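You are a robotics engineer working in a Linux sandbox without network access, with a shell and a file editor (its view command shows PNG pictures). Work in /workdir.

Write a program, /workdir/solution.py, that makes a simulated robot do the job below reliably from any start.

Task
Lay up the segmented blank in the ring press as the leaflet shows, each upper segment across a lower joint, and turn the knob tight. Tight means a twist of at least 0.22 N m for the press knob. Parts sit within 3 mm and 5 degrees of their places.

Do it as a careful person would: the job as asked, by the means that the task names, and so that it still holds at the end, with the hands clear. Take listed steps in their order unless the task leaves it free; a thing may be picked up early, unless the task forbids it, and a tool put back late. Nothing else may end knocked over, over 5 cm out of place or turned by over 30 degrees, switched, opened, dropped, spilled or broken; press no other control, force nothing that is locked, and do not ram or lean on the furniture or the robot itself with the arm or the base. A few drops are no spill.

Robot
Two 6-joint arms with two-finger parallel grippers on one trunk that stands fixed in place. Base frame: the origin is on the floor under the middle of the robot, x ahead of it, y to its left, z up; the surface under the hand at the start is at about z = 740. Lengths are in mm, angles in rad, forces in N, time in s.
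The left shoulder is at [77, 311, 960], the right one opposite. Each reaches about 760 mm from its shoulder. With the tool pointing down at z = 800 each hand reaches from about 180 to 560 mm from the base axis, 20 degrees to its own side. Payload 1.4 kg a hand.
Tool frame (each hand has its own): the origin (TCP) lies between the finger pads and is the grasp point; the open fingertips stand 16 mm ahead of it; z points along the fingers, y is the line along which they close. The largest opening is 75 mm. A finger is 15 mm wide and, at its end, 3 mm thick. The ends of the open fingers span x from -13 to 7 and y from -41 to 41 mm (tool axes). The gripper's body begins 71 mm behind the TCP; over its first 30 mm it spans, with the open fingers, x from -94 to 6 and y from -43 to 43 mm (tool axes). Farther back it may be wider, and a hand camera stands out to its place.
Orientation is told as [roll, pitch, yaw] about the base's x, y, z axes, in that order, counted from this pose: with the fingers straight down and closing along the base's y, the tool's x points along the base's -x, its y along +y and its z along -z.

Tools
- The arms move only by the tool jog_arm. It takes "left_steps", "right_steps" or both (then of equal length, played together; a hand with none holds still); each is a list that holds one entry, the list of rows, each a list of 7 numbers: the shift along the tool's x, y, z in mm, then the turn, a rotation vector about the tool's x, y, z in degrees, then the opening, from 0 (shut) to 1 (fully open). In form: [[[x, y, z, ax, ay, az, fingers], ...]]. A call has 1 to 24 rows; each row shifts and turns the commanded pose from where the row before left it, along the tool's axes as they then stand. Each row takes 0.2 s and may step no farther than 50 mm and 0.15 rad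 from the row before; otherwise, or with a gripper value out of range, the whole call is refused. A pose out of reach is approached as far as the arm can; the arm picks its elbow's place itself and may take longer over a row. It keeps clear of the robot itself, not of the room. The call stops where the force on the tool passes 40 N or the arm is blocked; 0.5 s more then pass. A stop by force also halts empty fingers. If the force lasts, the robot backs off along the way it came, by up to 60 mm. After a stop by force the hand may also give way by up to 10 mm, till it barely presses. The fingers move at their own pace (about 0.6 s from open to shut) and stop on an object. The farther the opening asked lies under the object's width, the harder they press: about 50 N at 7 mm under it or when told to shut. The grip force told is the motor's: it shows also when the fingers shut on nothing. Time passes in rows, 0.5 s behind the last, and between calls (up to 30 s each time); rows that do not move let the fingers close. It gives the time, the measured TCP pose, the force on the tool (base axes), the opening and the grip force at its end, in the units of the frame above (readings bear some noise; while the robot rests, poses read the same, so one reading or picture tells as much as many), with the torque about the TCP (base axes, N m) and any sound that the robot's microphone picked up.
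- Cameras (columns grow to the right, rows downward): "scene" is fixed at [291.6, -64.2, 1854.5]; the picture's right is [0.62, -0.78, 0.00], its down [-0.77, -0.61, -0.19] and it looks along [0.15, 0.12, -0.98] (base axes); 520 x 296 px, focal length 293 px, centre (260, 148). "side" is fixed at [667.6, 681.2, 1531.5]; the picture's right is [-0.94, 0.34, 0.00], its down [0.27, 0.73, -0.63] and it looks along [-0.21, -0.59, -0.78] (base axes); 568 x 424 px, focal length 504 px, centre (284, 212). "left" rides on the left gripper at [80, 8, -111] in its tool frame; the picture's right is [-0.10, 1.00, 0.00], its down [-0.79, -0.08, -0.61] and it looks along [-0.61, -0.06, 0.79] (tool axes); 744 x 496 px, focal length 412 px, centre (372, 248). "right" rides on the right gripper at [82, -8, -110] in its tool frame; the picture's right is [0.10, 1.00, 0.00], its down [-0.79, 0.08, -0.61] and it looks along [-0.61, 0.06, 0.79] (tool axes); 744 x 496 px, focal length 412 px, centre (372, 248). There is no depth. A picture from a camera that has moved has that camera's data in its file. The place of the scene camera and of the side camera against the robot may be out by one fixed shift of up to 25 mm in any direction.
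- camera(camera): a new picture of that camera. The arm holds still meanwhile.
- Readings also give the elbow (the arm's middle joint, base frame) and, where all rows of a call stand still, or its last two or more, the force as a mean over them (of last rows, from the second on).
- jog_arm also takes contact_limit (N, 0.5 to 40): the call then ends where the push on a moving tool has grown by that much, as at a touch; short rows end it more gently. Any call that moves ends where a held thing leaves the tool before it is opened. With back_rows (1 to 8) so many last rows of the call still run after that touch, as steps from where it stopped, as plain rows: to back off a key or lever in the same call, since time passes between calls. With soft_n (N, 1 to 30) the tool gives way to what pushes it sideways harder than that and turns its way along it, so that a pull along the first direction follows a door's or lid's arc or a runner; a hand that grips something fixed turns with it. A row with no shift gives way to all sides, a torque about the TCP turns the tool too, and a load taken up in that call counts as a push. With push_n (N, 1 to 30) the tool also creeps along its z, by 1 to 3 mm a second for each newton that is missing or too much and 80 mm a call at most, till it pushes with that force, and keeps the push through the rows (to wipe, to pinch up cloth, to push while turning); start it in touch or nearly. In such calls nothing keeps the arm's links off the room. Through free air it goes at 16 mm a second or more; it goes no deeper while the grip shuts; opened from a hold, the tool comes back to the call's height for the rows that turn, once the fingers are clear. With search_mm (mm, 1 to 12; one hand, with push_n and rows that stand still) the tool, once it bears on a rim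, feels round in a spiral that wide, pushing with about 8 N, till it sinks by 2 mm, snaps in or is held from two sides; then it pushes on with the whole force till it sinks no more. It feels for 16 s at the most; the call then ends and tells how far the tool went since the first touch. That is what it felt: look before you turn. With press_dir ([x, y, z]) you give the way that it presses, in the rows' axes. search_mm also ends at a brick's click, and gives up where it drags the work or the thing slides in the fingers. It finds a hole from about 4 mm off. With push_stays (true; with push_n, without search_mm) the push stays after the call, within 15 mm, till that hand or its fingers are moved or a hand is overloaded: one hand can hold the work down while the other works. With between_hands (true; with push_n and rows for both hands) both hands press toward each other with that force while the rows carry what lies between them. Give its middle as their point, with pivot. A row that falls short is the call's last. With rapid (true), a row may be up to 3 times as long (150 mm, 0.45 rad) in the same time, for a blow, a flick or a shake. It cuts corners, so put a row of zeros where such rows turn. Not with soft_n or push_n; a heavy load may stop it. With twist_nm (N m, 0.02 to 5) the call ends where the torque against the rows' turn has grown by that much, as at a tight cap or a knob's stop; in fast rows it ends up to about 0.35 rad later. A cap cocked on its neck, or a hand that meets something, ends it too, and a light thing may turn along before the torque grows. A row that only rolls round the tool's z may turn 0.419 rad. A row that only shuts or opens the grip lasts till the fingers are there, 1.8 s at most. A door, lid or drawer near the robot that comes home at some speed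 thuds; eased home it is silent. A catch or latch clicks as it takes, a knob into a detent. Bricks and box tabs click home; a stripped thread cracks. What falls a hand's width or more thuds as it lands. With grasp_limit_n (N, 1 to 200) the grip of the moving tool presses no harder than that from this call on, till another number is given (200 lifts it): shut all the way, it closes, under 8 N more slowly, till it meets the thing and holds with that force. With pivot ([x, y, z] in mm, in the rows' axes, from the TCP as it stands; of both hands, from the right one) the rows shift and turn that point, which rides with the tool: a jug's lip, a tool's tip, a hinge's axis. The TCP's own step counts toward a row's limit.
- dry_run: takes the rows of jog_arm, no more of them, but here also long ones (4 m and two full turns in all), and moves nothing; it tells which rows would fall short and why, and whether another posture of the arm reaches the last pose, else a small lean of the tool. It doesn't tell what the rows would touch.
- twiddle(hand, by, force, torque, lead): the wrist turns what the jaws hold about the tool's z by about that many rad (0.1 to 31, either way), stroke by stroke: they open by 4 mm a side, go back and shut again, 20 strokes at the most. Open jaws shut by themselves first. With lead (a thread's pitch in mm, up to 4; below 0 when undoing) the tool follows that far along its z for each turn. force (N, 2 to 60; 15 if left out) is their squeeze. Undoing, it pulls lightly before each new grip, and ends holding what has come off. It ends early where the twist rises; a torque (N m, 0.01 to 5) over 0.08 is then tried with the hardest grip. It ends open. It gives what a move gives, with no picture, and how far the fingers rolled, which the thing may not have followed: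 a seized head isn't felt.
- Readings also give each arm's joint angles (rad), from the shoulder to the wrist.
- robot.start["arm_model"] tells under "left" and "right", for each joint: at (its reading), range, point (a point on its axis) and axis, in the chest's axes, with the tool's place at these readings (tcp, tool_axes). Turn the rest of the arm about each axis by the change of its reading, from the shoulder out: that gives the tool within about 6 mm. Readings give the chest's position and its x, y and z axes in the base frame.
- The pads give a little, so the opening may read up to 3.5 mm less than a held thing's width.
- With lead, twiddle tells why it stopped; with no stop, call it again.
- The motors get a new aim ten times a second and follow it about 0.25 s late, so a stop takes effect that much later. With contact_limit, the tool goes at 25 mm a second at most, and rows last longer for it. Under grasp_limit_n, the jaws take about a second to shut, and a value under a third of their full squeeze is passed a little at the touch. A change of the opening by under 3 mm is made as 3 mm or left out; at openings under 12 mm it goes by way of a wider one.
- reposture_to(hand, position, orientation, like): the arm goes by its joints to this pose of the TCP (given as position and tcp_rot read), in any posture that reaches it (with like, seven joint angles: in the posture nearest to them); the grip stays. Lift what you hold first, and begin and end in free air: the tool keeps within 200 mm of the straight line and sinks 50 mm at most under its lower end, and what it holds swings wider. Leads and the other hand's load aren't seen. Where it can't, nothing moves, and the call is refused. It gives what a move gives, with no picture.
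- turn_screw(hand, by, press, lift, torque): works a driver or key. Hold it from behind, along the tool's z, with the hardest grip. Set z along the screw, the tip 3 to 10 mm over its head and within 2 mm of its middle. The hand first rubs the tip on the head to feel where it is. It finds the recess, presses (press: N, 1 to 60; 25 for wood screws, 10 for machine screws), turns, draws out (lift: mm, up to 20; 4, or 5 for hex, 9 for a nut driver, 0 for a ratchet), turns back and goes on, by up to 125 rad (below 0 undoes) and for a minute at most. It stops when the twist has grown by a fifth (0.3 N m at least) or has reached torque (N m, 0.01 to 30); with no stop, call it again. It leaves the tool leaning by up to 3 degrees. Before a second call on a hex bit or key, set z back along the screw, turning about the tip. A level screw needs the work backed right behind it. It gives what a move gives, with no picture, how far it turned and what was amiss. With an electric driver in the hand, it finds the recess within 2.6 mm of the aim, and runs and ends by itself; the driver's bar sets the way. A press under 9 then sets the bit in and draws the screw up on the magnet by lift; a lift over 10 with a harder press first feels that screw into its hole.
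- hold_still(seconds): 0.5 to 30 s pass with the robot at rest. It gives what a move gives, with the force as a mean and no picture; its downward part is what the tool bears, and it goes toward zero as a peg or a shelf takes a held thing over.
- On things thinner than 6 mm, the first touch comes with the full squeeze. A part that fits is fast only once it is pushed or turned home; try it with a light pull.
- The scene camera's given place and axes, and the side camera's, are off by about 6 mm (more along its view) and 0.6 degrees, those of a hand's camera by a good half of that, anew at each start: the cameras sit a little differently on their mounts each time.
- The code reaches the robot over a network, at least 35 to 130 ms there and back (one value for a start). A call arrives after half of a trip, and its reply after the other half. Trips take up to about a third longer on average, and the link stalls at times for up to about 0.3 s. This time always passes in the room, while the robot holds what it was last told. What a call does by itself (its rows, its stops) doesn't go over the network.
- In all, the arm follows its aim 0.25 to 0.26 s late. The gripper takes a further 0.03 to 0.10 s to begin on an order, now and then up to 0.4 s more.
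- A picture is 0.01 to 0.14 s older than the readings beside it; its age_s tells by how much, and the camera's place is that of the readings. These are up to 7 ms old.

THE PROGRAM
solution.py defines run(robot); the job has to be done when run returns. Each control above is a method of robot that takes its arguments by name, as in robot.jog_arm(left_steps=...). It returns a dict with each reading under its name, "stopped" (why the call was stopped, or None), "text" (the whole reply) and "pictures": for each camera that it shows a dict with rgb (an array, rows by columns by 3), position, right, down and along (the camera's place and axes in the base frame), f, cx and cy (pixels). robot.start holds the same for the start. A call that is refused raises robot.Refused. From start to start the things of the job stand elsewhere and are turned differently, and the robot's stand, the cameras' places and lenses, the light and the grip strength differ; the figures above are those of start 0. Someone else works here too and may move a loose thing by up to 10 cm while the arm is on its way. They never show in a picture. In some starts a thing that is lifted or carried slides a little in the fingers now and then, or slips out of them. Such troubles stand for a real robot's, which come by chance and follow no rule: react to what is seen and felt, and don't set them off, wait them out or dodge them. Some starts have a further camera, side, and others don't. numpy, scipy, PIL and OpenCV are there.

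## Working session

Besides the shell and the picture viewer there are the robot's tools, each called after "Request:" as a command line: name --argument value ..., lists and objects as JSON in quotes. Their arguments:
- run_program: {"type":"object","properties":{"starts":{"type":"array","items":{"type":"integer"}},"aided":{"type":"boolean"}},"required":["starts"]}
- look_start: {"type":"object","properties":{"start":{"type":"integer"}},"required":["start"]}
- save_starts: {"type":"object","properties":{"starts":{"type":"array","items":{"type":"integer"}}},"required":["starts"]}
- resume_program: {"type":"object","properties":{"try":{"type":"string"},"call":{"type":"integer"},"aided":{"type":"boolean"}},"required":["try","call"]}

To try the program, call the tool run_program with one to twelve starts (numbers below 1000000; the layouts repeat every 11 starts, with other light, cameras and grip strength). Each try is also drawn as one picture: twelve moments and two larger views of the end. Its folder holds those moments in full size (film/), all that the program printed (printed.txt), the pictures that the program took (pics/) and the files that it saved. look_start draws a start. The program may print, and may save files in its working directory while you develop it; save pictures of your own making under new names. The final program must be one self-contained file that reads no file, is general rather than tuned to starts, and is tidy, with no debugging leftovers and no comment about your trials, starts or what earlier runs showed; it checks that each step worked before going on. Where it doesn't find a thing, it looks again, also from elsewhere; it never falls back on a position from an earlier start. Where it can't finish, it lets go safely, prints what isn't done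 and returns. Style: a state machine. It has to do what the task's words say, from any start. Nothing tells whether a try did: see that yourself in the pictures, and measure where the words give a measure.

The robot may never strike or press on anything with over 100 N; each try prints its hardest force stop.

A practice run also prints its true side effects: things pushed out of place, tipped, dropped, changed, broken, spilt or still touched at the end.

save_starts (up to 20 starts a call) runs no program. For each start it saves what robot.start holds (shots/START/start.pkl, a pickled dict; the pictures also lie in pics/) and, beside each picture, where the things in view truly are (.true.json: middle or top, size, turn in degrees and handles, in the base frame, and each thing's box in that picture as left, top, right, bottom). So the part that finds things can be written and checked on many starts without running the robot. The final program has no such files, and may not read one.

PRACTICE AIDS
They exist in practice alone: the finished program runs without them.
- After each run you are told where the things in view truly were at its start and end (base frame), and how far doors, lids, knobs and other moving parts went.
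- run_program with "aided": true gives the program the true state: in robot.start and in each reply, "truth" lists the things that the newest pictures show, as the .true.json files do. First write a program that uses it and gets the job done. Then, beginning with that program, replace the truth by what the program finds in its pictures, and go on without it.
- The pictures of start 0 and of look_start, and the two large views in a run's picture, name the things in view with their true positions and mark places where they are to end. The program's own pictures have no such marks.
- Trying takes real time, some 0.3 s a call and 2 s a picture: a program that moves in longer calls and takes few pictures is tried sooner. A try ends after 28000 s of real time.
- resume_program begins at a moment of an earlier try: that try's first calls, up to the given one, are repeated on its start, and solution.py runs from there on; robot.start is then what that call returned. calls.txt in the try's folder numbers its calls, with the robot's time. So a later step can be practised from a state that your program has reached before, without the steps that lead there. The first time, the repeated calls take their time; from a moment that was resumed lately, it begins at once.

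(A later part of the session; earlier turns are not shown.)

View /workdir/tmp/m.png

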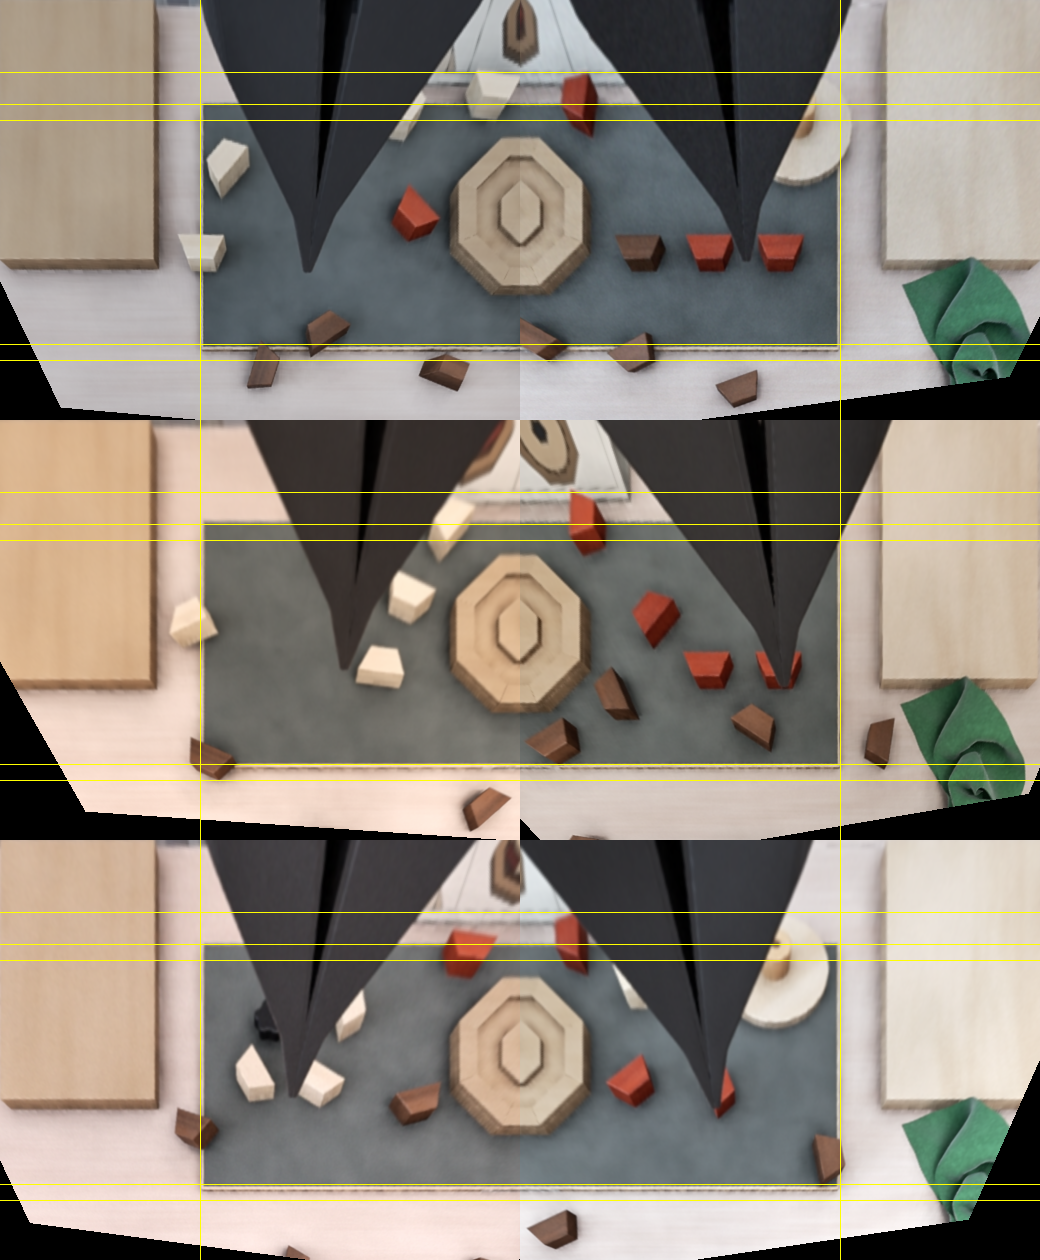

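View /workdir/tmp/m2.png

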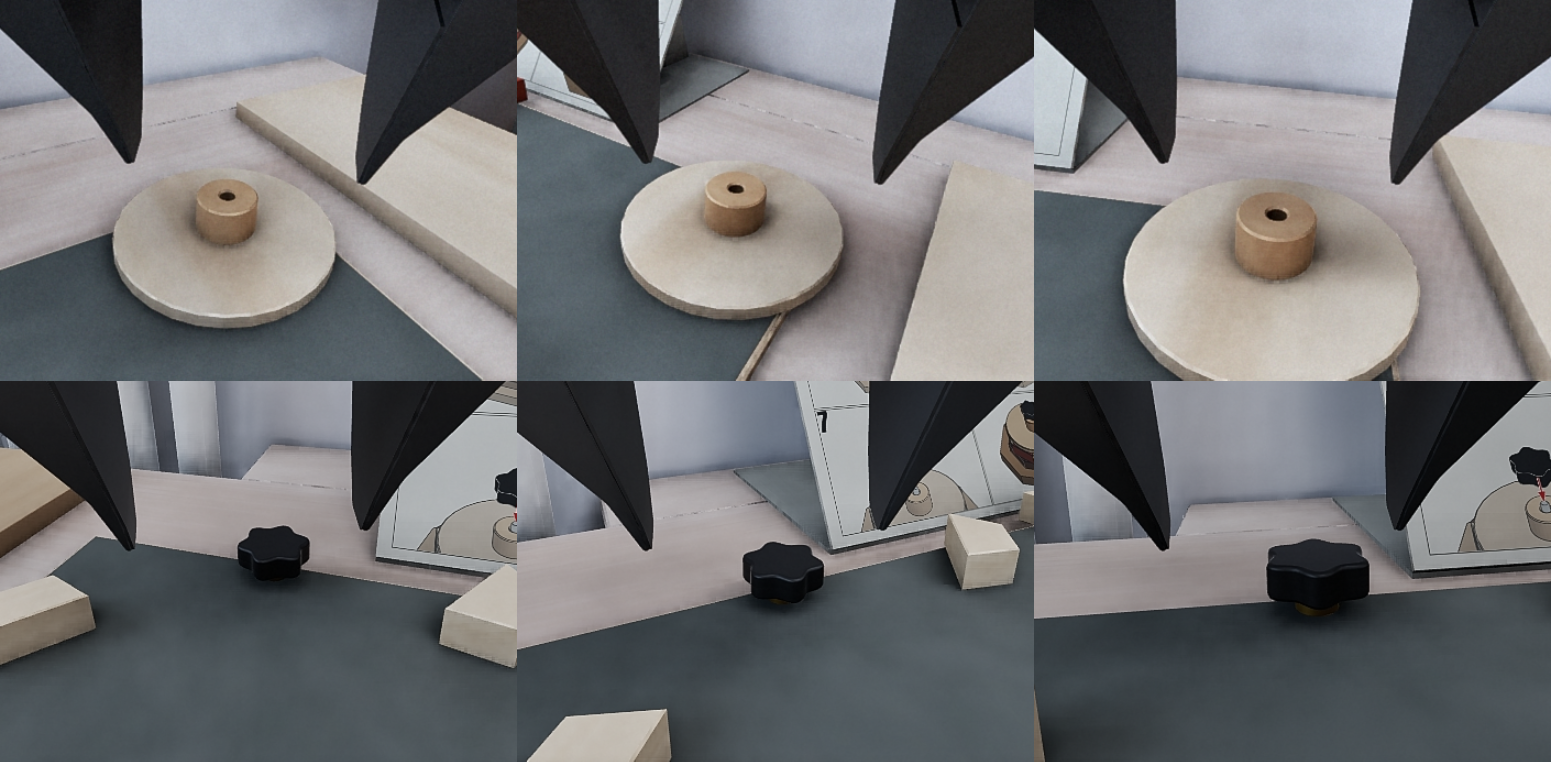

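```bash
cd /workdir && ls && ls src tmp runs && wc -l src/*.py
```

```text
pics
runs
shots
solution.py
src
start0
tmp
runs:
002_start0
003_start0
004_start0
005_start0
005_start1
006_start0
007_start0
007_start2
007_start5
008_start0
008_start2
008_start5
009_start0

src:
devarm.py
kin.py
vis.py

tmp:
a3.py
c1.py
c2.py
cal.pkl
dev.py
e1.py
e2.py
e3.py
e4.py
e5.py
g1.py
k0.py
k1.py
m.png
m2.png
mock.py
mont.py
plot.py
show.py
   63 src/devarm.py
  111 src/kin.py
  252 src/vis.py
  426 total
```

```bash
cd /workdir && cat src/kin.py src/vis.py
```

```text
import math
import numpy as np
from scipy.spatial.transform import Rotation

UP = np.array([0.0, 0.0, 1.0])
TOOL_DOWN = np.diag([-1.0, 1.0, -1.0])


def unit(v):
    v = np.asarray(v, float)
    return v / np.linalg.norm(v)


def rot(v):
    return Rotation.from_rotvec(v).as_matrix()


def rotvec(R):
    return Rotation.from_matrix(R).as_rotvec()


def rot_z(a):
    c, s = math.cos(a), math.sin(a)
    return np.array([[c, -s, 0.0], [s, c, 0.0], [0.0, 0.0, 1.0]])


def rot_y(a):
    c, s = math.cos(a), math.sin(a)
    return np.array([[c, 0.0, s], [0.0, 1.0, 0.0], [-s, 0.0, c]])


def rot_x(a):
    c, s = math.cos(a), math.sin(a)
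    return np.array([[1.0, 0.0, 0.0], [0.0, c, -s], [0.0, s, c]])


def pose(R=None, p=(0, 0, 0)):
    T = np.eye(4)
    if R is not None:
        T[:3, :3] = R
    T[:3, 3] = p
    return T


def inv(T):
    return pose(T[:3, :3].T, -T[:3, :3].T @ T[:3, 3])


def apply(T, pts):
    return np.asarray(pts, float) @ T[:3, :3].T + T[:3, 3]


def wrap(a, period=2 * math.pi):
    return (a + period / 2) % period - period / 2


class Kinematics:
    """One arm; joints are (azimuth, shoulder, elbow, wrist pitch, wrist lean, roll)."""
    SHOULDER, UPPER, FORE, WRIST, BEND = 20.0, 264.0, 252.2, 74.0, 0.240
    TCP = np.array([44.0, 0.0, 166.3])
    LOW = np.array([-2.5, -1.535, 0.24, -1.535, -1.535, -2.059])
    HIGH = np.array([2.5, 2.059, 3.054, 1.535, 1.535, 2.059])

    def __init__(self, base, side):
        self.base = np.asarray(base, float)
        self.side = side

    def from_reading(self, q):
        s = self.side
        return np.array([-s * q[0], q[1], q[3], q[4], s * (q[5] - math.pi / 2), -s * q[6]])

    def chain(self, q):
        Rz = rot_z(q[0])
        shoulder = self.base + Rz[:, 0] * self.SHOULDER
        angles = (q[1], q[1] + q[2] - self.BEND, q[1] + q[2] + q[3])
        pts = [shoulder]
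        for a, length in zip(angles, (self.UPPER, self.FORE, self.WRIST)):
            pts.append(pts[-1] + length * (Rz[:, 0] * math.sin(a) + UP * math.cos(a)))
        R = Rz @ rot_y(angles[2]) @ rot_x(-q[4]) @ rot_z(q[5])
        return pts, R

    def forward(self, q):
        pts, R = self.chain(q)
        return pose(R, pts[-1] + R @ self.TCP)

    def inverse(self, T):
        """Elbow-up joints for the pose, or None where it lies out of reach."""
        R = T[:3, :3]
        w = T[:3, 3] - R @ self.TCP - self.base
        az = math.atan2(w[1], w[0])
        L = rot_z(-az) @ R
        lean = math.asin(max(-1.0, min(1.0, L[1, 2])))
        pitch = math.atan2(L[0, 2], L[2, 2])
        if pitch < -1.0:
            pitch += 2 * math.pi
        roll = math.atan2(L[1, 0], L[1, 1])
        r = math.hypot(w[0], w[1]) - self.SHOULDER - self.WRIST * math.sin(pitch)
        z = w[2] - self.WRIST * math.cos(pitch)
        c = (r * r + z * z - self.UPPER ** 2 - self.FORE ** 2) / (2 * self.UPPER * self.FORE)
        if abs(c) > 1:
            return None
        bend = math.acos(c)
        q1 = math.atan2(r, z) - math.atan2(self.FORE * math.sin(bend), self.UPPER + self.FORE * c)
        q2 = bend + self.BEND
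        return np.array([az, q1, q2, pitch - q1 - q2, lean, roll])

    def margin(self, q):
        """Distance (rad) of the joints from their limits; below zero outside of them."""
        if q is None:
            return -1.0
        return float(min((q - self.LOW).min(), (self.HIGH - q).min()))
import cv2
from scipy.spatial import ConvexHull


# --------------------------------------------------------------------------- shapes

class Solid:
    """A convex body: the points p with normals @ p <= limits."""

    def __init__(self, corners):
        self.corners = np.asarray(corners, float)
        planes = np.unique(np.round(ConvexHull(self.corners).equations, 6), axis=0)
        self.normals, self.limits = planes[:, :3], -planes[:, 3]
        self.middle = self.corners.mean(0)
        self.radius = np.linalg.norm(self.corners - self.middle, axis=1).max()

    def hides(self, eye, pts, grow):
        room = self.limits + grow - self.normals @ eye
        rate = (pts - eye) @ self.normals.T
        t = room / np.where(np.abs(rate) < 1e-9, 1e-9, rate)
        enter = np.where(rate < 0, t, 0.0).max(1)
        leave = np.where(rate < 0, 1.0, t).min(1)
        return enter < np.minimum(leave, 1.0)

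    def distance(self, pts):
        """At most the true distance; below zero inside."""
        return (pts @ self.normals.T - self.limits).max(-1)


def polygon(radius, n, z, turn=0.0):
    a = turn + 2 * math.pi * np.arange(n) / n
    return np.c_[radius * np.cos(a), radius * np.sin(a), np.full(n, float(z))]


def loop(pts):
    return np.stack([pts, np.roll(pts, -1, 0)], 1)


def prism(radius, n, z0, z1):
    return Solid(np.r_[polygon(radius, n, z0), polygon(radius, n, z1)])


def box(x, y, z):
    return Solid([(a, b, c) for a in x for b in y for c in z])


class Shape:
    """Solids that hide things, sharp edges, and upright cylinders (radius, z0, z1) with a view-dependent outline."""

    def __init__(self, solids, edges, cylinders=()):
        self.solids, self.edges, self.cylinders = solids, np.asarray(edges, float), cylinders
        self.corners = np.concatenate([s.corners for s in solids])

    def outline(self, eye):
        edges = [self.edges]
        for radius, z0, z1 in self.cylinders:
            spread = math.acos(min(1.0, radius / max(math.hypot(eye[0], eye[1]), 1e-6)))
            for a in math.atan2(eye[1], eye[0]) + np.array([-spread, spread]):
                x, y = radius * math.cos(a), radius * math.sin(a)
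                edges.append([[(x, y, z0), (x, y, z1)]])
        return np.concatenate(edges)


def hidden(eye, pts, bodies):
    """Which points lie behind any of the bodies, given as (solids, pose, growth)."""
    out = np.zeros(len(pts), bool)
    for solids, T, grow in bodies:
        Ti = inv(T)
        e, p = apply(Ti, eye), apply(Ti, pts)
        for s in solids:
            out |= s.hides(e, p, grow)
    return out


# --------------------------------------------------------------------------- pictures

class View:
    """A picture with its camera's pose T (x right, y down, z along)."""
    BINS = 8

    def __init__(self, picture, T=None):
        self.rgb = np.ascontiguousarray(picture["rgb"], np.uint8)
        self.f = picture["f"]
        self.centre = np.array([picture["cx"], picture["cy"]]) - 0.5
        self.size = np.array(self.rgb.shape[1::-1])
        if T is None:
            R = np.c_[picture["right"], picture["down"], picture["along"]]
            T = pose(Rotation.from_matrix(R).as_matrix(), picture["position"])
        self.T = T
        self.smooth = cv2.GaussianBlur(self.rgb.astype(np.float32), (0, 0), 0.7)
        self.blockers = []
        self._maps = None

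    @property
    def eye(self):
        return self.T[:3, 3]

    def pixels(self, cam_pts):
        return cam_pts[..., :2] / np.maximum(cam_pts[..., 2:], 1e-3) * self.f + self.centre

    def project(self, pts):
        return self.pixels(apply(inv(self.T), pts))

    def rays(self, uv):
        d = (np.asarray(uv, float) - self.centre) / self.f
        return np.concatenate([d, np.ones(d.shape[:-1] + (1,))], -1) @ self.T[:3, :3].T

    def on_plane(self, uv, z):
        d = self.rays(uv)
        return self.eye + d * ((z - self.eye[2]) / np.minimum(d[..., 2:], -1e-3))

    def inside(self, uv, border=3):
        return ((uv > border) & (uv < self.size - 1 - border)).all(-1)

    def sample(self, uv, image=None):
        flat = np.asarray(uv, np.float32).reshape(len(uv), -1, 2)
        image = self.smooth if image is None else image
        got = cv2.remap(image, flat[..., 0], flat[..., 1], cv2.INTER_LINEAR, borderMode=cv2.BORDER_REPLICATE)
        return got.reshape(np.shape(uv)[:-1] + image.shape[2:])

    def edge_maps(self):
        """For each direction, how much of an edge there is across it near each pixel (0 to 1)."""
        if self._maps is None:
            gx = cv2.Sobel(self.smooth, cv2.CV_32F, 1, 0, scale=0.125)
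            gy = cv2.Sobel(self.smooth, cv2.CV_32F, 0, 1, scale=0.125)
            mean = np.full((1, 3), 1 / 3, np.float32)
            xx, xy, yy = (cv2.transform(m, mean) for m in (gx * gx, gx * gy, gy * gy))
            self._maps = []
            for k in range(self.BINS):
                c, s = math.cos(k * math.pi / self.BINS), math.sin(k * math.pi / self.BINS)
                across = c * c * xx + 2 * c * s * xy + s * s * yy
                g = np.sqrt(np.maximum(across - 3.0 * (xx + yy - across), 0))
                self._maps.append(cv2.dilate(g / (g + 5.0), np.ones((3, 3), np.uint8)))
        return self._maps


class Outline:
    """Points along those edges of a shape that a view can see."""

    def __init__(self, view, shape, T, others=(), step=4.0):
        C = inv(view.T) @ T
        eye = inv(C)[:3, 3]
        edges = shape.outline(eye)
        ends = apply(C, edges)
        uv = view.pixels(ends)
        length = np.linalg.norm(uv[:, 1] - uv[:, 0], axis=1)
        n = np.where(ends[:, :, 2].min(1) > 15, np.clip(np.round(length / step), 1, 150), 0).astype(int)
        line = np.repeat(np.arange(len(edges)), n)
        t = (np.arange(n.sum()) - np.repeat(np.cumsum(n) - n, n) + 0.5) / n[line]
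        along = edges[line, 1] - edges[line, 0]
        pts = edges[line, 0] + along * t[:, None]
        keep = ~hidden(eye, pts, [(shape.solids, np.eye(4), -0.12)])
        self.possible = int(keep.sum())
        keep &= view.inside(view.pixels(apply(C, pts)))
        keep[keep] = ~hidden(view.eye, apply(T, pts[keep]), list(others) + view.blockers)
        self.view, self.pts, self.line = view, pts[keep], line[keep]
        self.along = along[keep] / np.linalg.norm(along[keep], axis=1, keepdims=True)

    def __len__(self):
        return len(self.pts)

    def seen_at(self, T):
        """Pixels, edge normals in the picture, and camera-frame points."""
        C = inv(self.view.T) @ T
        p = apply(C, self.pts)
        uv = self.view.pixels(p)
        d = self.view.pixels(p + 0.1 * self.along @ C[:3, :3].T) - uv
        d /= np.maximum(np.linalg.norm(d, axis=1, keepdims=True), 1e-9)
        return uv, np.c_[-d[:, 1], d[:, 0]], p

    def match(self, T, reach):
        """For each point the offset (px) of the likeliest picture edge within reach, and its strength (0 to 1)."""
        uv, normal, _ = self.seen_at(T)
        steps = np.arange(-math.ceil(reach) - 1.0, math.ceil(reach) + 1.25, 0.5)
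        side = np.c_[normal[:, 1], -normal[:, 0]]
        spots = uv[:, None, None] + normal[:, None, None] * steps[None, :, None, None]
        spots = spots + side[:, None, None] * np.array([-1.5, 0.0, 1.5])[None, None, :, None]
        profile = self.view.sample(spots).mean(2)
        g = np.sqrt(((profile[:, 2:] - profile[:, :-2]) ** 2).mean(2))
        a, b, c = g[:, :-2], g[:, 1:-1], g[:, 2:]
        offset = steps[2:-2] + 0.25 * np.clip((a - c) / np.minimum(a - 2 * b + c, -1e-6), -1, 1)
        strength = np.where((b >= a) & (b > c), b * b / (b * b + 16.0), 0.0)
        best = (strength * np.sqrt(b) * np.exp(-1.5 * (offset / reach) ** 2)).argmax(1)
        rows = np.arange(len(uv))
        return offset[rows, best], strength[rows, best]

    def slopes(self, T):
        """How the points move along their normals with a shift and a turn of the shape (its own axes)."""
        uv, normal, p = self.seen_at(T)
        v = self.view
        g = np.c_[normal * v.f, -((uv - v.centre) * normal).sum(1)] / p[:, 2:]
        g = g @ (v.T[:3, :3].T @ T[:3, :3])
        return np.c_[g, np.cross(self.pts, g)]

    def shift_scores(self, T, reach):
        """Mean edge evidence for every shift of the outline by up to reach pixels."""
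        uv, normal, _ = self.seen_at(T)
        maps, (w, h) = self.view.edge_maps(), self.view.size
        bins = np.round(np.arctan2(normal[:, 1], normal[:, 0]) / math.pi * View.BINS).astype(int) % View.BINS
        total = np.zeros((2 * reach + 1, 2 * reach + 1), np.float32)
        for (u, v), k in zip(np.round(uv).astype(int).tolist(), bins.tolist()):
            u0, u1, v0, v1 = max(u - reach, 0), min(u + reach + 1, w), max(v - reach, 0), min(v + reach + 1, h)
            if u0 < u1 and v0 < v1:
                total[v0 - v + reach:v1 - v + reach, u0 - u + reach:u1 - u + reach] += maps[k][v0:v1, u0:u1]
        return total / max(len(uv), 1)


def nudged(T, step):
    return T @ pose(rot(step[3:]), step[:3])


def difference(T, goal):
    """The step, in the axes of T, that leads to goal."""
    D = inv(T) @ goal
    return np.r_[D[:3, 3], rotvec(D[:3, :3])]


def belief(T, axes, shift_sd, turn_sd):
    """Information matrix, in the axes of T, of standard deviations (mm, degrees) along the given axes."""
    R = T[:3, :3].T @ axes
    out = np.zeros((6, 6))
    out[:3, :3] = R @ np.diag(1 / np.square(np.broadcast_to(shift_sd, 3))) @ R.T
    out[3:, 3:] = R @ np.diag(1 / np.square(np.radians(np.broadcast_to(turn_sd, 3)))) @ R.T
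    return out


class Fit:
    """A pose found from edges: quality is the share of the seen outline that lies on picture edges."""

    def __init__(self, T, quality=0.0, seen=0.0, count=0, information=None):
        self.T, self.quality, self.seen, self.count, self.information = T, quality, seen, count, information


def fit_edges(view, shape, T, prior, others=(), reaches=(5, 4, 3, 2.2, 1.6, 1.6), step=4.0, expected=None):
    """Refines the pose T of a shape; prior is the information that holds it to the expected pose."""
    expected = T if expected is None else expected
    outline = None
    for i, reach in enumerate(reaches):
        if i % 2 == 0:
            outline = Outline(view, shape, T, others, step)
        if len(outline) < 8:
            return Fit(T)
        offset, strength = outline.match(T, reach)
        J = outline.slopes(T)
        pull, move = difference(T, expected), np.zeros(6)
        for scale in (0.8 * reach, 0.5 * reach, 0.35 * reach):
            w = strength / (1 + ((offset - J @ move) / scale) ** 2) ** 2 * step / 4.0
            information = J.T @ (J * w[:, None])
            move = np.linalg.solve(information + prior, J.T @ (w * offset) + prior @ pull)
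        T = nudged(T, move)
    quality = float((strength * np.exp(-0.5 * ((offset - J @ move) / 0.7) ** 2)).mean())
    return Fit(T, quality, len(outline) / max(outline.possible, 1), len(outline), information)
```

```bash
cd /workdir && cat src/devarm.py tmp/dev.py tmp/c1.py tmp/c2.py tmp/mock.py tmp/e5.py
```

```text
import os, pickle, sys, time
import cv2
np.set_printoptions(precision=2, suppress=True, linewidth=200)
class DArm:
    def __init__(s, robot, name):
        s.robot, s.name = robot, name
        side = 1 if name == 'left' else -1
        s.kin = Kinematics([60, 300 * side, 960], side)
        s.take(robot.start); s.cmd = s.T.copy(); s.open = s.width / 75
    def take(s, r):
        n = s.name; e = r[n + '_tcp_rot']
        s.T = pose(rot_z(e[2]) @ rot_y(e[1]) @ rot_x(e[0]) @ TOOL_DOWN, r[n + '_position'])
        s.q = s.kin.from_reading(r[n + '_joint angles']); s.F = np.array(r[n + '_wrist_force']); s.M = np.array(r[n + '_moment'])
        s.width = r[n + '_grip_width']; s.r = r
    def rows(s, Ts, opening=None):
        if opening is not None: s.open = opening
        out = []; c = s.cmd
        for T in Ts:
            D = inv(c) @ T; out.append([*map(float, D[:3, 3]), *map(float, np.degrees(rotvec(D[:3, :3]))), float(s.open)]); c = T
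        s.cmd = c.copy()
        return out
    def play(s, Ts, opening=None, **kw):
        rows = s.rows(Ts, opening)
        for i in range(0, len(rows), 24):
            r = s.robot.jog_arm(**{s.name + '_steps': [rows[i:i + 24]]}, **kw); s.take(r)
            if r['stopped']: print('STOPPED', r['stopped']); break
        return r
    def line(s, T, step=30, **kw):
        D = inv(s.cmd) @ T; w = rotvec(D[:3, :3])
        n = max(1, int(np.ceil(max(np.linalg.norm(D[:3, 3]) / step, np.linalg.norm(w) / 0.1))))
        return s.play([s.cmd @ pose(rot(w * i / n), D[:3, 3] * i / n) for i in range(1, n + 1)], **kw)
    def joint(s, T, **kw):
        q0 = s.kin.inverse(s.cmd); q1 = s.kin.inverse(T)
        if s.kin.margin(q1) <= 0: print("UNREACHABLE", s.name, T[:3, 3], q1); return
        n = 1
        while True:
            Ts = [s.kin.forward(q0 + (q1 - q0) * i / n) for i in range(n + 1)]
            if all(np.linalg.norm(a[:3, 3] - b[:3, 3]) < 40 and np.linalg.norm(rotvec(a[:3, :3].T @ b[:3, :3])) < 0.13 for a, b in zip(Ts, Ts[1:])): break
            n += 1
        return s.play(Ts[1:], **kw)
    def show(s, tag=''):
        qc = s.kin.inverse(s.cmd)
        print(tag, 't', s.r['time'], 'cmd', s.cmd[:3, 3], 'err', s.T[:3, 3] - s.cmd[:3, 3], 'rot', np.degrees(rotvec(s.T[:3, :3] @ s.cmd[:3, :3].T)), 'dq', None if qc is None else np.degrees(s.q - qc), 'F', s.F, 'w', s.width)
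    def pic(s, cam=None, tag=None):
        r = s.robot.camera(camera=cam or s.name); p = r['pictures'][cam or s.name]
        if tag:
            pickle.dump(r, open(tag + '.pkl', 'wb'))
        return r
def tool(p, yaw=0, tilt=0, roll=0):
    return pose(rot_z(math.radians(yaw)) @ rot_y(math.radians(-tilt)) @ rot_x(math.radians(roll)) @ TOOL_DOWN, p)
def jplay(A, qs, **kw):
    return A.play([A.kin.forward(q) for q in qs], **kw)
def qfine(A):
    """joints from the finer pose reading"""
    q = A.q.copy()
    J = np.zeros((6, 6)); T0 = A.kin.forward(q)
    for j in range(6):
        d = q.copy(); d[j] += 1e-5; T = A.kin.forward(d)
        J[:3, j] = (T[:3, 3] - T0[:3, 3]) / 1e-5; J[3:, j] = rotvec(T[:3, :3] @ T0[:3, :3].T) / 1e-5
    e = np.r_[A.T[:3, 3] - T0[:3, 3], rotvec(A.T[:3, :3] @ T0[:3, :3].T)]
    W = np.r_[[1 / 0.1] * 3, [1 / 0.001] * 3]
    dq = np.linalg.lstsq(np.r_[J * W[:, None], np.eye(6) / 0.001], np.r_[e * W, np.zeros(6)], rcond=None)[0]
    return q + dq
import sys,os,pickle,glob,time,json
sys.path.insert(0,'/workdir/tmp')
from plot import panel,grid
def use(*names):
    g=sys._getframe(1).f_globals
    for n in names: exec(compile(open(f'/workdir/src/{n}.py').read(),f'/workdir/src/{n}.py','exec'),g)
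import numpy as np,cv2
np.set_printoptions(precision=2,suppress=True,linewidth=200)
def canvas(view,sc=1): return cv2.resize(np.ascontiguousarray(view.rgb[:,:,::-1]),None,fx=sc,fy=sc,interpolation=cv2.INTER_CUBIC)
def dots(im,uv,sc=1,col=(0,255,0),r=1):
    for p in np.reshape(uv,(-1,2)):
        if np.abs(p).max()<5000: cv2.circle(im,tuple(int(round(((x+.5)*sc-.5)*16)) for x in p),int(r*16*.8),col,-1,cv2.LINE_AA,4)
def flip(im): return np.ascontiguousarray(im[::-1,::-1])
import sys;sys.path.insert(0,'/workdir/tmp')
from dev import *
use('kin','vis')
C8=math.cos(math.pi/8)
def press_shape(d):
    Ro,H,ao,fl,ai,Hi,rr,top,z0=d
    o,i,isl=[polygon(r/C8,8,h,math.pi/8) for r,h in ((Ro,H),(ao,H),(ai,Hi))]
    low=lambda p,z:np.c_[p[:,:2],np.full(len(p),z)]
    solids=[Solid(np.r_[low(o,z0),low(o,fl)]),Solid(np.r_[isl,low(isl,fl-1)]),prism(rr,12,fl,top)]
    for k in range(8):
        q=np.array([o[k],o[(k+1)%8],i[k],i[(k+1)%8]]);solids.append(Solid(np.r_[q,low(q,fl-1)]))
    edges=np.concatenate([loop(o),loop(i),loop(isl),loop(low(o,z0)),loop(low(i,fl)),loop(low(isl,fl)),np.stack([o,low(o,z0)],1)])
    return Shape(solids,edges,[(rr,Hi+2,top-4)])
def gripper(w):
    out=[box((-94,6),(-44,44),(-130,-66))]
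    for s in (1,-1):
        P=[(x,s*(w/2+y),z) for xs,ys,z in (((-4,5),(0,3),16),((-14,6),(0,9),-7),((-70,6),(0,26),-54),((-75,6),(0,26),-70)) for x in xs for y in ys]
        out.append(Solid(P))
    return out
def find(view,shape,T,reach,rolls,scales):
    best=[]
    c=apply(inv(view.T)@T,[0,0,15.])
    O=Outline(view,shape,T,step=8)
    for r in rolls:
        for s in scales:
            D=pose(None,c*s)@pose(rot(unit(c)*math.radians(r)))@pose(None,-c)
            T1=view.T@D@inv(view.T)@T
            S=O.shift_scores(T1,reach);v,u=np.unravel_index(S.argmax(),S.shape)
            uv=view.pixels(c);a=unit(view.rays(uv));b=unit(view.rays(uv+[u-reach,v-reach]))
            D=pose(None,view.eye)@pose(rot(np.cross(a,b)))@pose(None,-view.eye)
            best.append((S.max(),D@T1))
    best.sort(key=lambda b:-b[0])
    F=[fit_edges(view,shape,b[1],belief(b[1],np.eye(3),30,5),reaches=(8,6,5,4,3,2.2,1.6,1.6)) for b in best[:3]]
    return max(F,key=lambda f:f.quality)
if __name__=='__main__':
    d=np.array([88,18,67,12,35.5,17,4,94,0.])
    shape=press_shape(d);data=[]
    for s,p in ((0,(570,0)),(2,(573,146)),(5,(570,-50))):
        for l in pickle.load(open(f'/workdir/runs/008_start{s}/cal.pkl','rb')):
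            if l['tag']=='finger': continue
            v=View(l['pic']);v.blockers=[(gripper(l['w']),l['T'],3.0)]
            P=pose(None,[*p,749]);f=find(v,shape,P,50,(-4,0,4),(.95,1,1.05));v._maps=None
            l.update(start=s,P=P,fit=f.T,quality=f.quality,Tcam=v.T);data.append((l,v))
    print(np.array([l['quality'] for l,v in data]))
    for it in range(7):
        H=np.zeros((9,9));g=np.zeros(9);shape=press_shape(d);dS=[press_shape(d+np.eye(9)[k]*.01) for k in range(9)]
        for l,v in data:
            if l['quality']<0.3: continue
            reach=[5,4,3,3,2,2,1.6][it]
            f=fit_edges(v,shape,l['fit'],belief(l['fit'],np.eye(3),30,5),reaches=(reach,reach));l['fit']=T=f.T;l['quality']=f.quality
            O=Outline(v,shape,T);off,st=O.match(T,reach);J=O.slopes(T);eye=apply(inv(T),v.eye);E=shape.outline(eye)
            t=np.linalg.norm(O.pts-E[O.line,0],axis=1)/np.linalg.norm(E[O.line,1]-E[O.line,0],axis=1)
            Jd=np.stack([(((D:=(s_.outline(eye)-E)/.01)[O.line,0]*(1-t[:,None])+D[O.line,1]*t[:,None])*J[:,:3]).sum(1) for s_ in dS],1)
            w=st/(1+(off/(.5*reach))**2)**2
            A=J.T@(J*w[:,None]);B=J.T@(Jd*w[:,None]);Ai=np.linalg.inv(A)
            H+=Jd.T@(Jd*w[:,None])-B.T@Ai@B;g+=Jd.T@(w*off)-B.T@Ai@(J.T@(w*off))
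        fix=np.zeros(9);fix[[0,7,8]]=1e9
        d=d+np.linalg.solve(H+np.diag(fix+1),g);print(d,np.mean([l['quality'] for l,v in data]))
    print(np.array([l['quality'] for l,v in data]))
    pickle.dump([l for l,v in data],open('/workdir/tmp/cal.pkl','wb'))
    ims=[]
    for l,v in [data[4],data[26]]:
        im=canvas(v,3);uv=Outline(v,shape,l['fit']).seen_at(l['fit'])[0];dots(im,uv,3);a=np.maximum(uv.min(0)*3-20,0).astype(int);b=(uv.max(0)*3+20).astype(int);ims.append(flip(im[a[1]:b[1],a[0]:b[0]]))
    grid(ims,2)
import sys;sys.path.insert(0,'/workdir/tmp')
from dev import *
use('kin','vis')
from scipy.optimize import least_squares
D=pickle.load(open('/workdir/tmp/cal.pkl','rb'))
K={'left':Kinematics([60,300,960],1),'right':Kinematics([60,-300,960],-1)}
def grav(k,q):
    pts,R=k.chain(q);Rz=rot_z(q[0]);n=Rz[:,1]
    m=[(0.5*(pts[0]+pts[1]),1.2),(0.5*(pts[1]+pts[2]),1.2),(0.5*(pts[2]+pts[3]),.5),(pts[3]+R@[0,0,60.],1.0)]
    out=np.zeros(6)
    for j in (1,2,3):
        out[j]=sum(np.cross(c-pts[j-1],-UP*w*9.81e-3)@n for c,w in m[j-1:])
    ax=Rz@rot_y(q[1]+q[2]+q[3])@[-1,0,0]
    out[4]=np.cross(m[3][0]-pts[3],-UP*9.81e-3)@ax
    return out
for s in (0,2,5):
  for h in K:
    L=[l for l in D if l['start']==s and l['hand']==h];k=K[h]
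    print('start',s,h)
    for l in L:
        l['true']=l['P']@inv(l['fit'])@l['Tcam'];l['mount']=inv(l['T'])@l['Tcam'];l['g']=grav(k,l['q'])
        Tt=l['true']@inv(l['mount']);qt=k.inverse(Tt)
        if s==0 and h=='left':print(' ',l['tag'],np.degrees(l['q']).round(),'dp',Tt[:3,3]-l['T'][:3,3],'dr',np.degrees(rotvec(Tt[:3,:3]@l['T'][:3,:3].T)),'dq',None if qt is None else np.degrees(qt-l['q']))
    for name,use_ in (('off',(1,0,0)),('off+sag',(1,1,0)),('off+sag+lash',(1,1,1))):
        def res(x):
            out=[]
            for l in L:
                q=l['q']+np.radians(x[:6]+use_[1]*x[6:12]*l['g']+use_[2]*x[12:18]*np.clip((l['qc']-l['q'])/.005,-1,1))
                C=k.forward(q)@pose(rot(np.radians(x[21:24])),x[18:21])@l['mount']
                P=l['P']@pose(rot_z(math.radians(x[27])),x[24:27])
                e=difference(C@inv(l['Tcam'])@l['fit'],P);out+=[*e[:3],*np.degrees(e[3:])*4]
            return np.r_[out,x[:6]/5,x[6:12]/1,x[12:18]/.5,x[18:21]/4,x[21:24]/.4,x[24:28]/[.5,.5,.3,.5]]
        r=least_squares(res,np.zeros(28));e=r.fun[:6*len(L)].reshape(-1,6);x=r.x
        print('  ',name,'rms',np.sqrt((e**2).mean(0))/[1,1,1,4,4,4],'off',x[:6],*(['sag',x[7:11]] if use_[1] else []),*(['lash',x[12:18]] if use_[2] else []),*(['cam',x[18:24],'P',x[24:]] if use_==(1,1,0) else []))
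import sys,pickle,runpy,os,numpy as np,math
sys.path.insert(0,'/workdir/src')
from kin import *
class Mock:
    class Refused(Exception): pass
    def __init__(s,n):
        s.start=pickle.load(open(f'/workdir/shots/{n}/start.pkl','rb'));s.t=0;s.calls=0;s.pics=0
        s.K={'left':Kinematics([60,300,960],1),'right':Kinematics([60,-300,960],-1)};s.T={};s.w={}
        for h in s.K:
            e=s.start[h+'_tcp_rot'];s.T[h]=pose(rot_z(e[2])@rot_y(e[1])@rot_x(e[0])@TOOL_DOWN,s.start[h+'_position']);s.w[h]=75
    def reply(s):
        r=dict(stopped=None,text='',time=s.t,pictures={});s.calls+=1
        for h,k in s.K.items():
            q=k.inverse(s.T[h]);e=Rotation.from_matrix(s.T[h][:3,:3]@TOOL_DOWN).as_euler('xyz')
            r.update({h+'_position':list(s.T[h][:3,3]),h+'_tcp_rot':list(e),h+'_wrist_force':[0,0,0],h+'_moment':[0,0,0],h+'_grip_width':s.w[h],h+'_finger_force':0,
              h+'_joint angles':[-k.side*q[0],q[1],0,q[2],q[3],k.side*q[4]+math.pi/2,-k.side*q[5]]})
        return r
    def jog_arm(s,left_steps=None,right_steps=None,rapid=False,**kw):
        for h,st in (('left',left_steps),('right',right_steps)):
            if st is None: continue
            assert 1<=len(st[0])<=24;n=len(st[0]);f=3 if rapid else 1
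            for row in st[0]:
                assert np.linalg.norm(row[:3])<=50*f and np.radians(np.linalg.norm(row[3:6]))<=.15*f and 0<=row[6]<=1,row
                s.T[h]=s.T[h]@pose(rot(np.radians(row[3:6])),row[:3]);s.w[h]=row[6]*75
                q=s.K[h].inverse(s.T[h])
                if s.K[h].margin(q)<0: print('MOCK: out of range',h,s.T[h][:3,3],q)
        s.t+=.2*n+.6
        return s.reply()
    def hold_still(s,seconds): s.t+=seconds;return s.reply()
    def camera(s,camera):
        s.pics+=1;return dict(stopped=None,text='',pictures={camera:s.start['pictures'][camera]})
if __name__=='__main__':
    os.makedirs('/tmp/mock',exist_ok=True);os.chdir('/tmp/mock')
    for n in sys.argv[1:]:
        m=Mock(int(n));runpy.run_path('/workdir/solution.py')['run'](m);print('mock',n,'t',m.t,'calls',m.calls,'pics',m.pics)
def settle(A, T, n=3):
    qt = A.kin.inverse(T); A.joint(T)
    for i in range(n):
        qc = A.kin.inverse(A.cmd); jplay(A, [qc + (qt - qfine(A)) * 0.8])
def run(robot):
    L, R = DArm(robot, 'left'), DArm(robot, 'right')
    log = []
    def pic(A, tag):
        r = robot.camera(camera=A.name)
        log.append(dict(hand=A.name, tag=tag, pic=r['pictures'][A.name], T=A.T, q=qfine(A), qc=A.kin.inverse(A.cmd), w=A.width, TL=L.T, TR=R.T))
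        pickle.dump(log, open('log.pkl', 'wb'))
    R.joint(tool([330, -330, 1000], 0, 10))
    L.joint(tool([400, 160, 900], 0, 5), opening=0)
    R.joint(tool([400, -60, 1010], 80, 50)); pic(R, 'side')
    R.joint(tool([400, -10, 1000], 80, 45)); pic(R, 'side')
    L.joint(tool([400, 160, 900], 0, 5), opening=1); L.line(L.cmd); pic(R, 'side')
    L.joint(tool([400, 200, 900], 75, 0)); pic(R, 'front')
    R.joint(tool([400, -160, 1010], 40, 35))
    R.joint(tool([330, -330, 1000], 0, 10))
    for T in (tool([560, -330, 880], -10, 15), tool([610, -300, 860], -40, 28), tool([610, -400, 860], 25, 28), tool([650, -350, 830], 0, 30)):
        R.joint(T, opening=1); pic(R, 'plate')
    R.joint(tool([330, -330, 1000], 0, 10))
    L.joint(tool([450, 300, 950], 0, 15), opening=1)
    for T in (tool([630, 240, 850], 25, 32), tool([660, 300, 830], -20, 35), tool([690, 275, 800], 0, 45)):
        L.joint(T); pic(L, 'knob')
    L.joint(tool([520, 130, 880], -20, 25), opening=0)
    settle(L, tool([520, 110, 800], -20, 25)); pic(L, 'push')
    settle(L, tool([500, 90, 772], -20, 25)); pic(L, 'push'); L.show('a')
    for i in range(6):
        L.line(pose(None, [10, -10, 0]) @ L.cmd); L.show('push')
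    pic(L, 'push')
    L.line(pose(None, [-70, 70, 0]) @ L.cmd); L.joint(tool([500, 100, 900], -20, 25)); pic(L, 'push')
```

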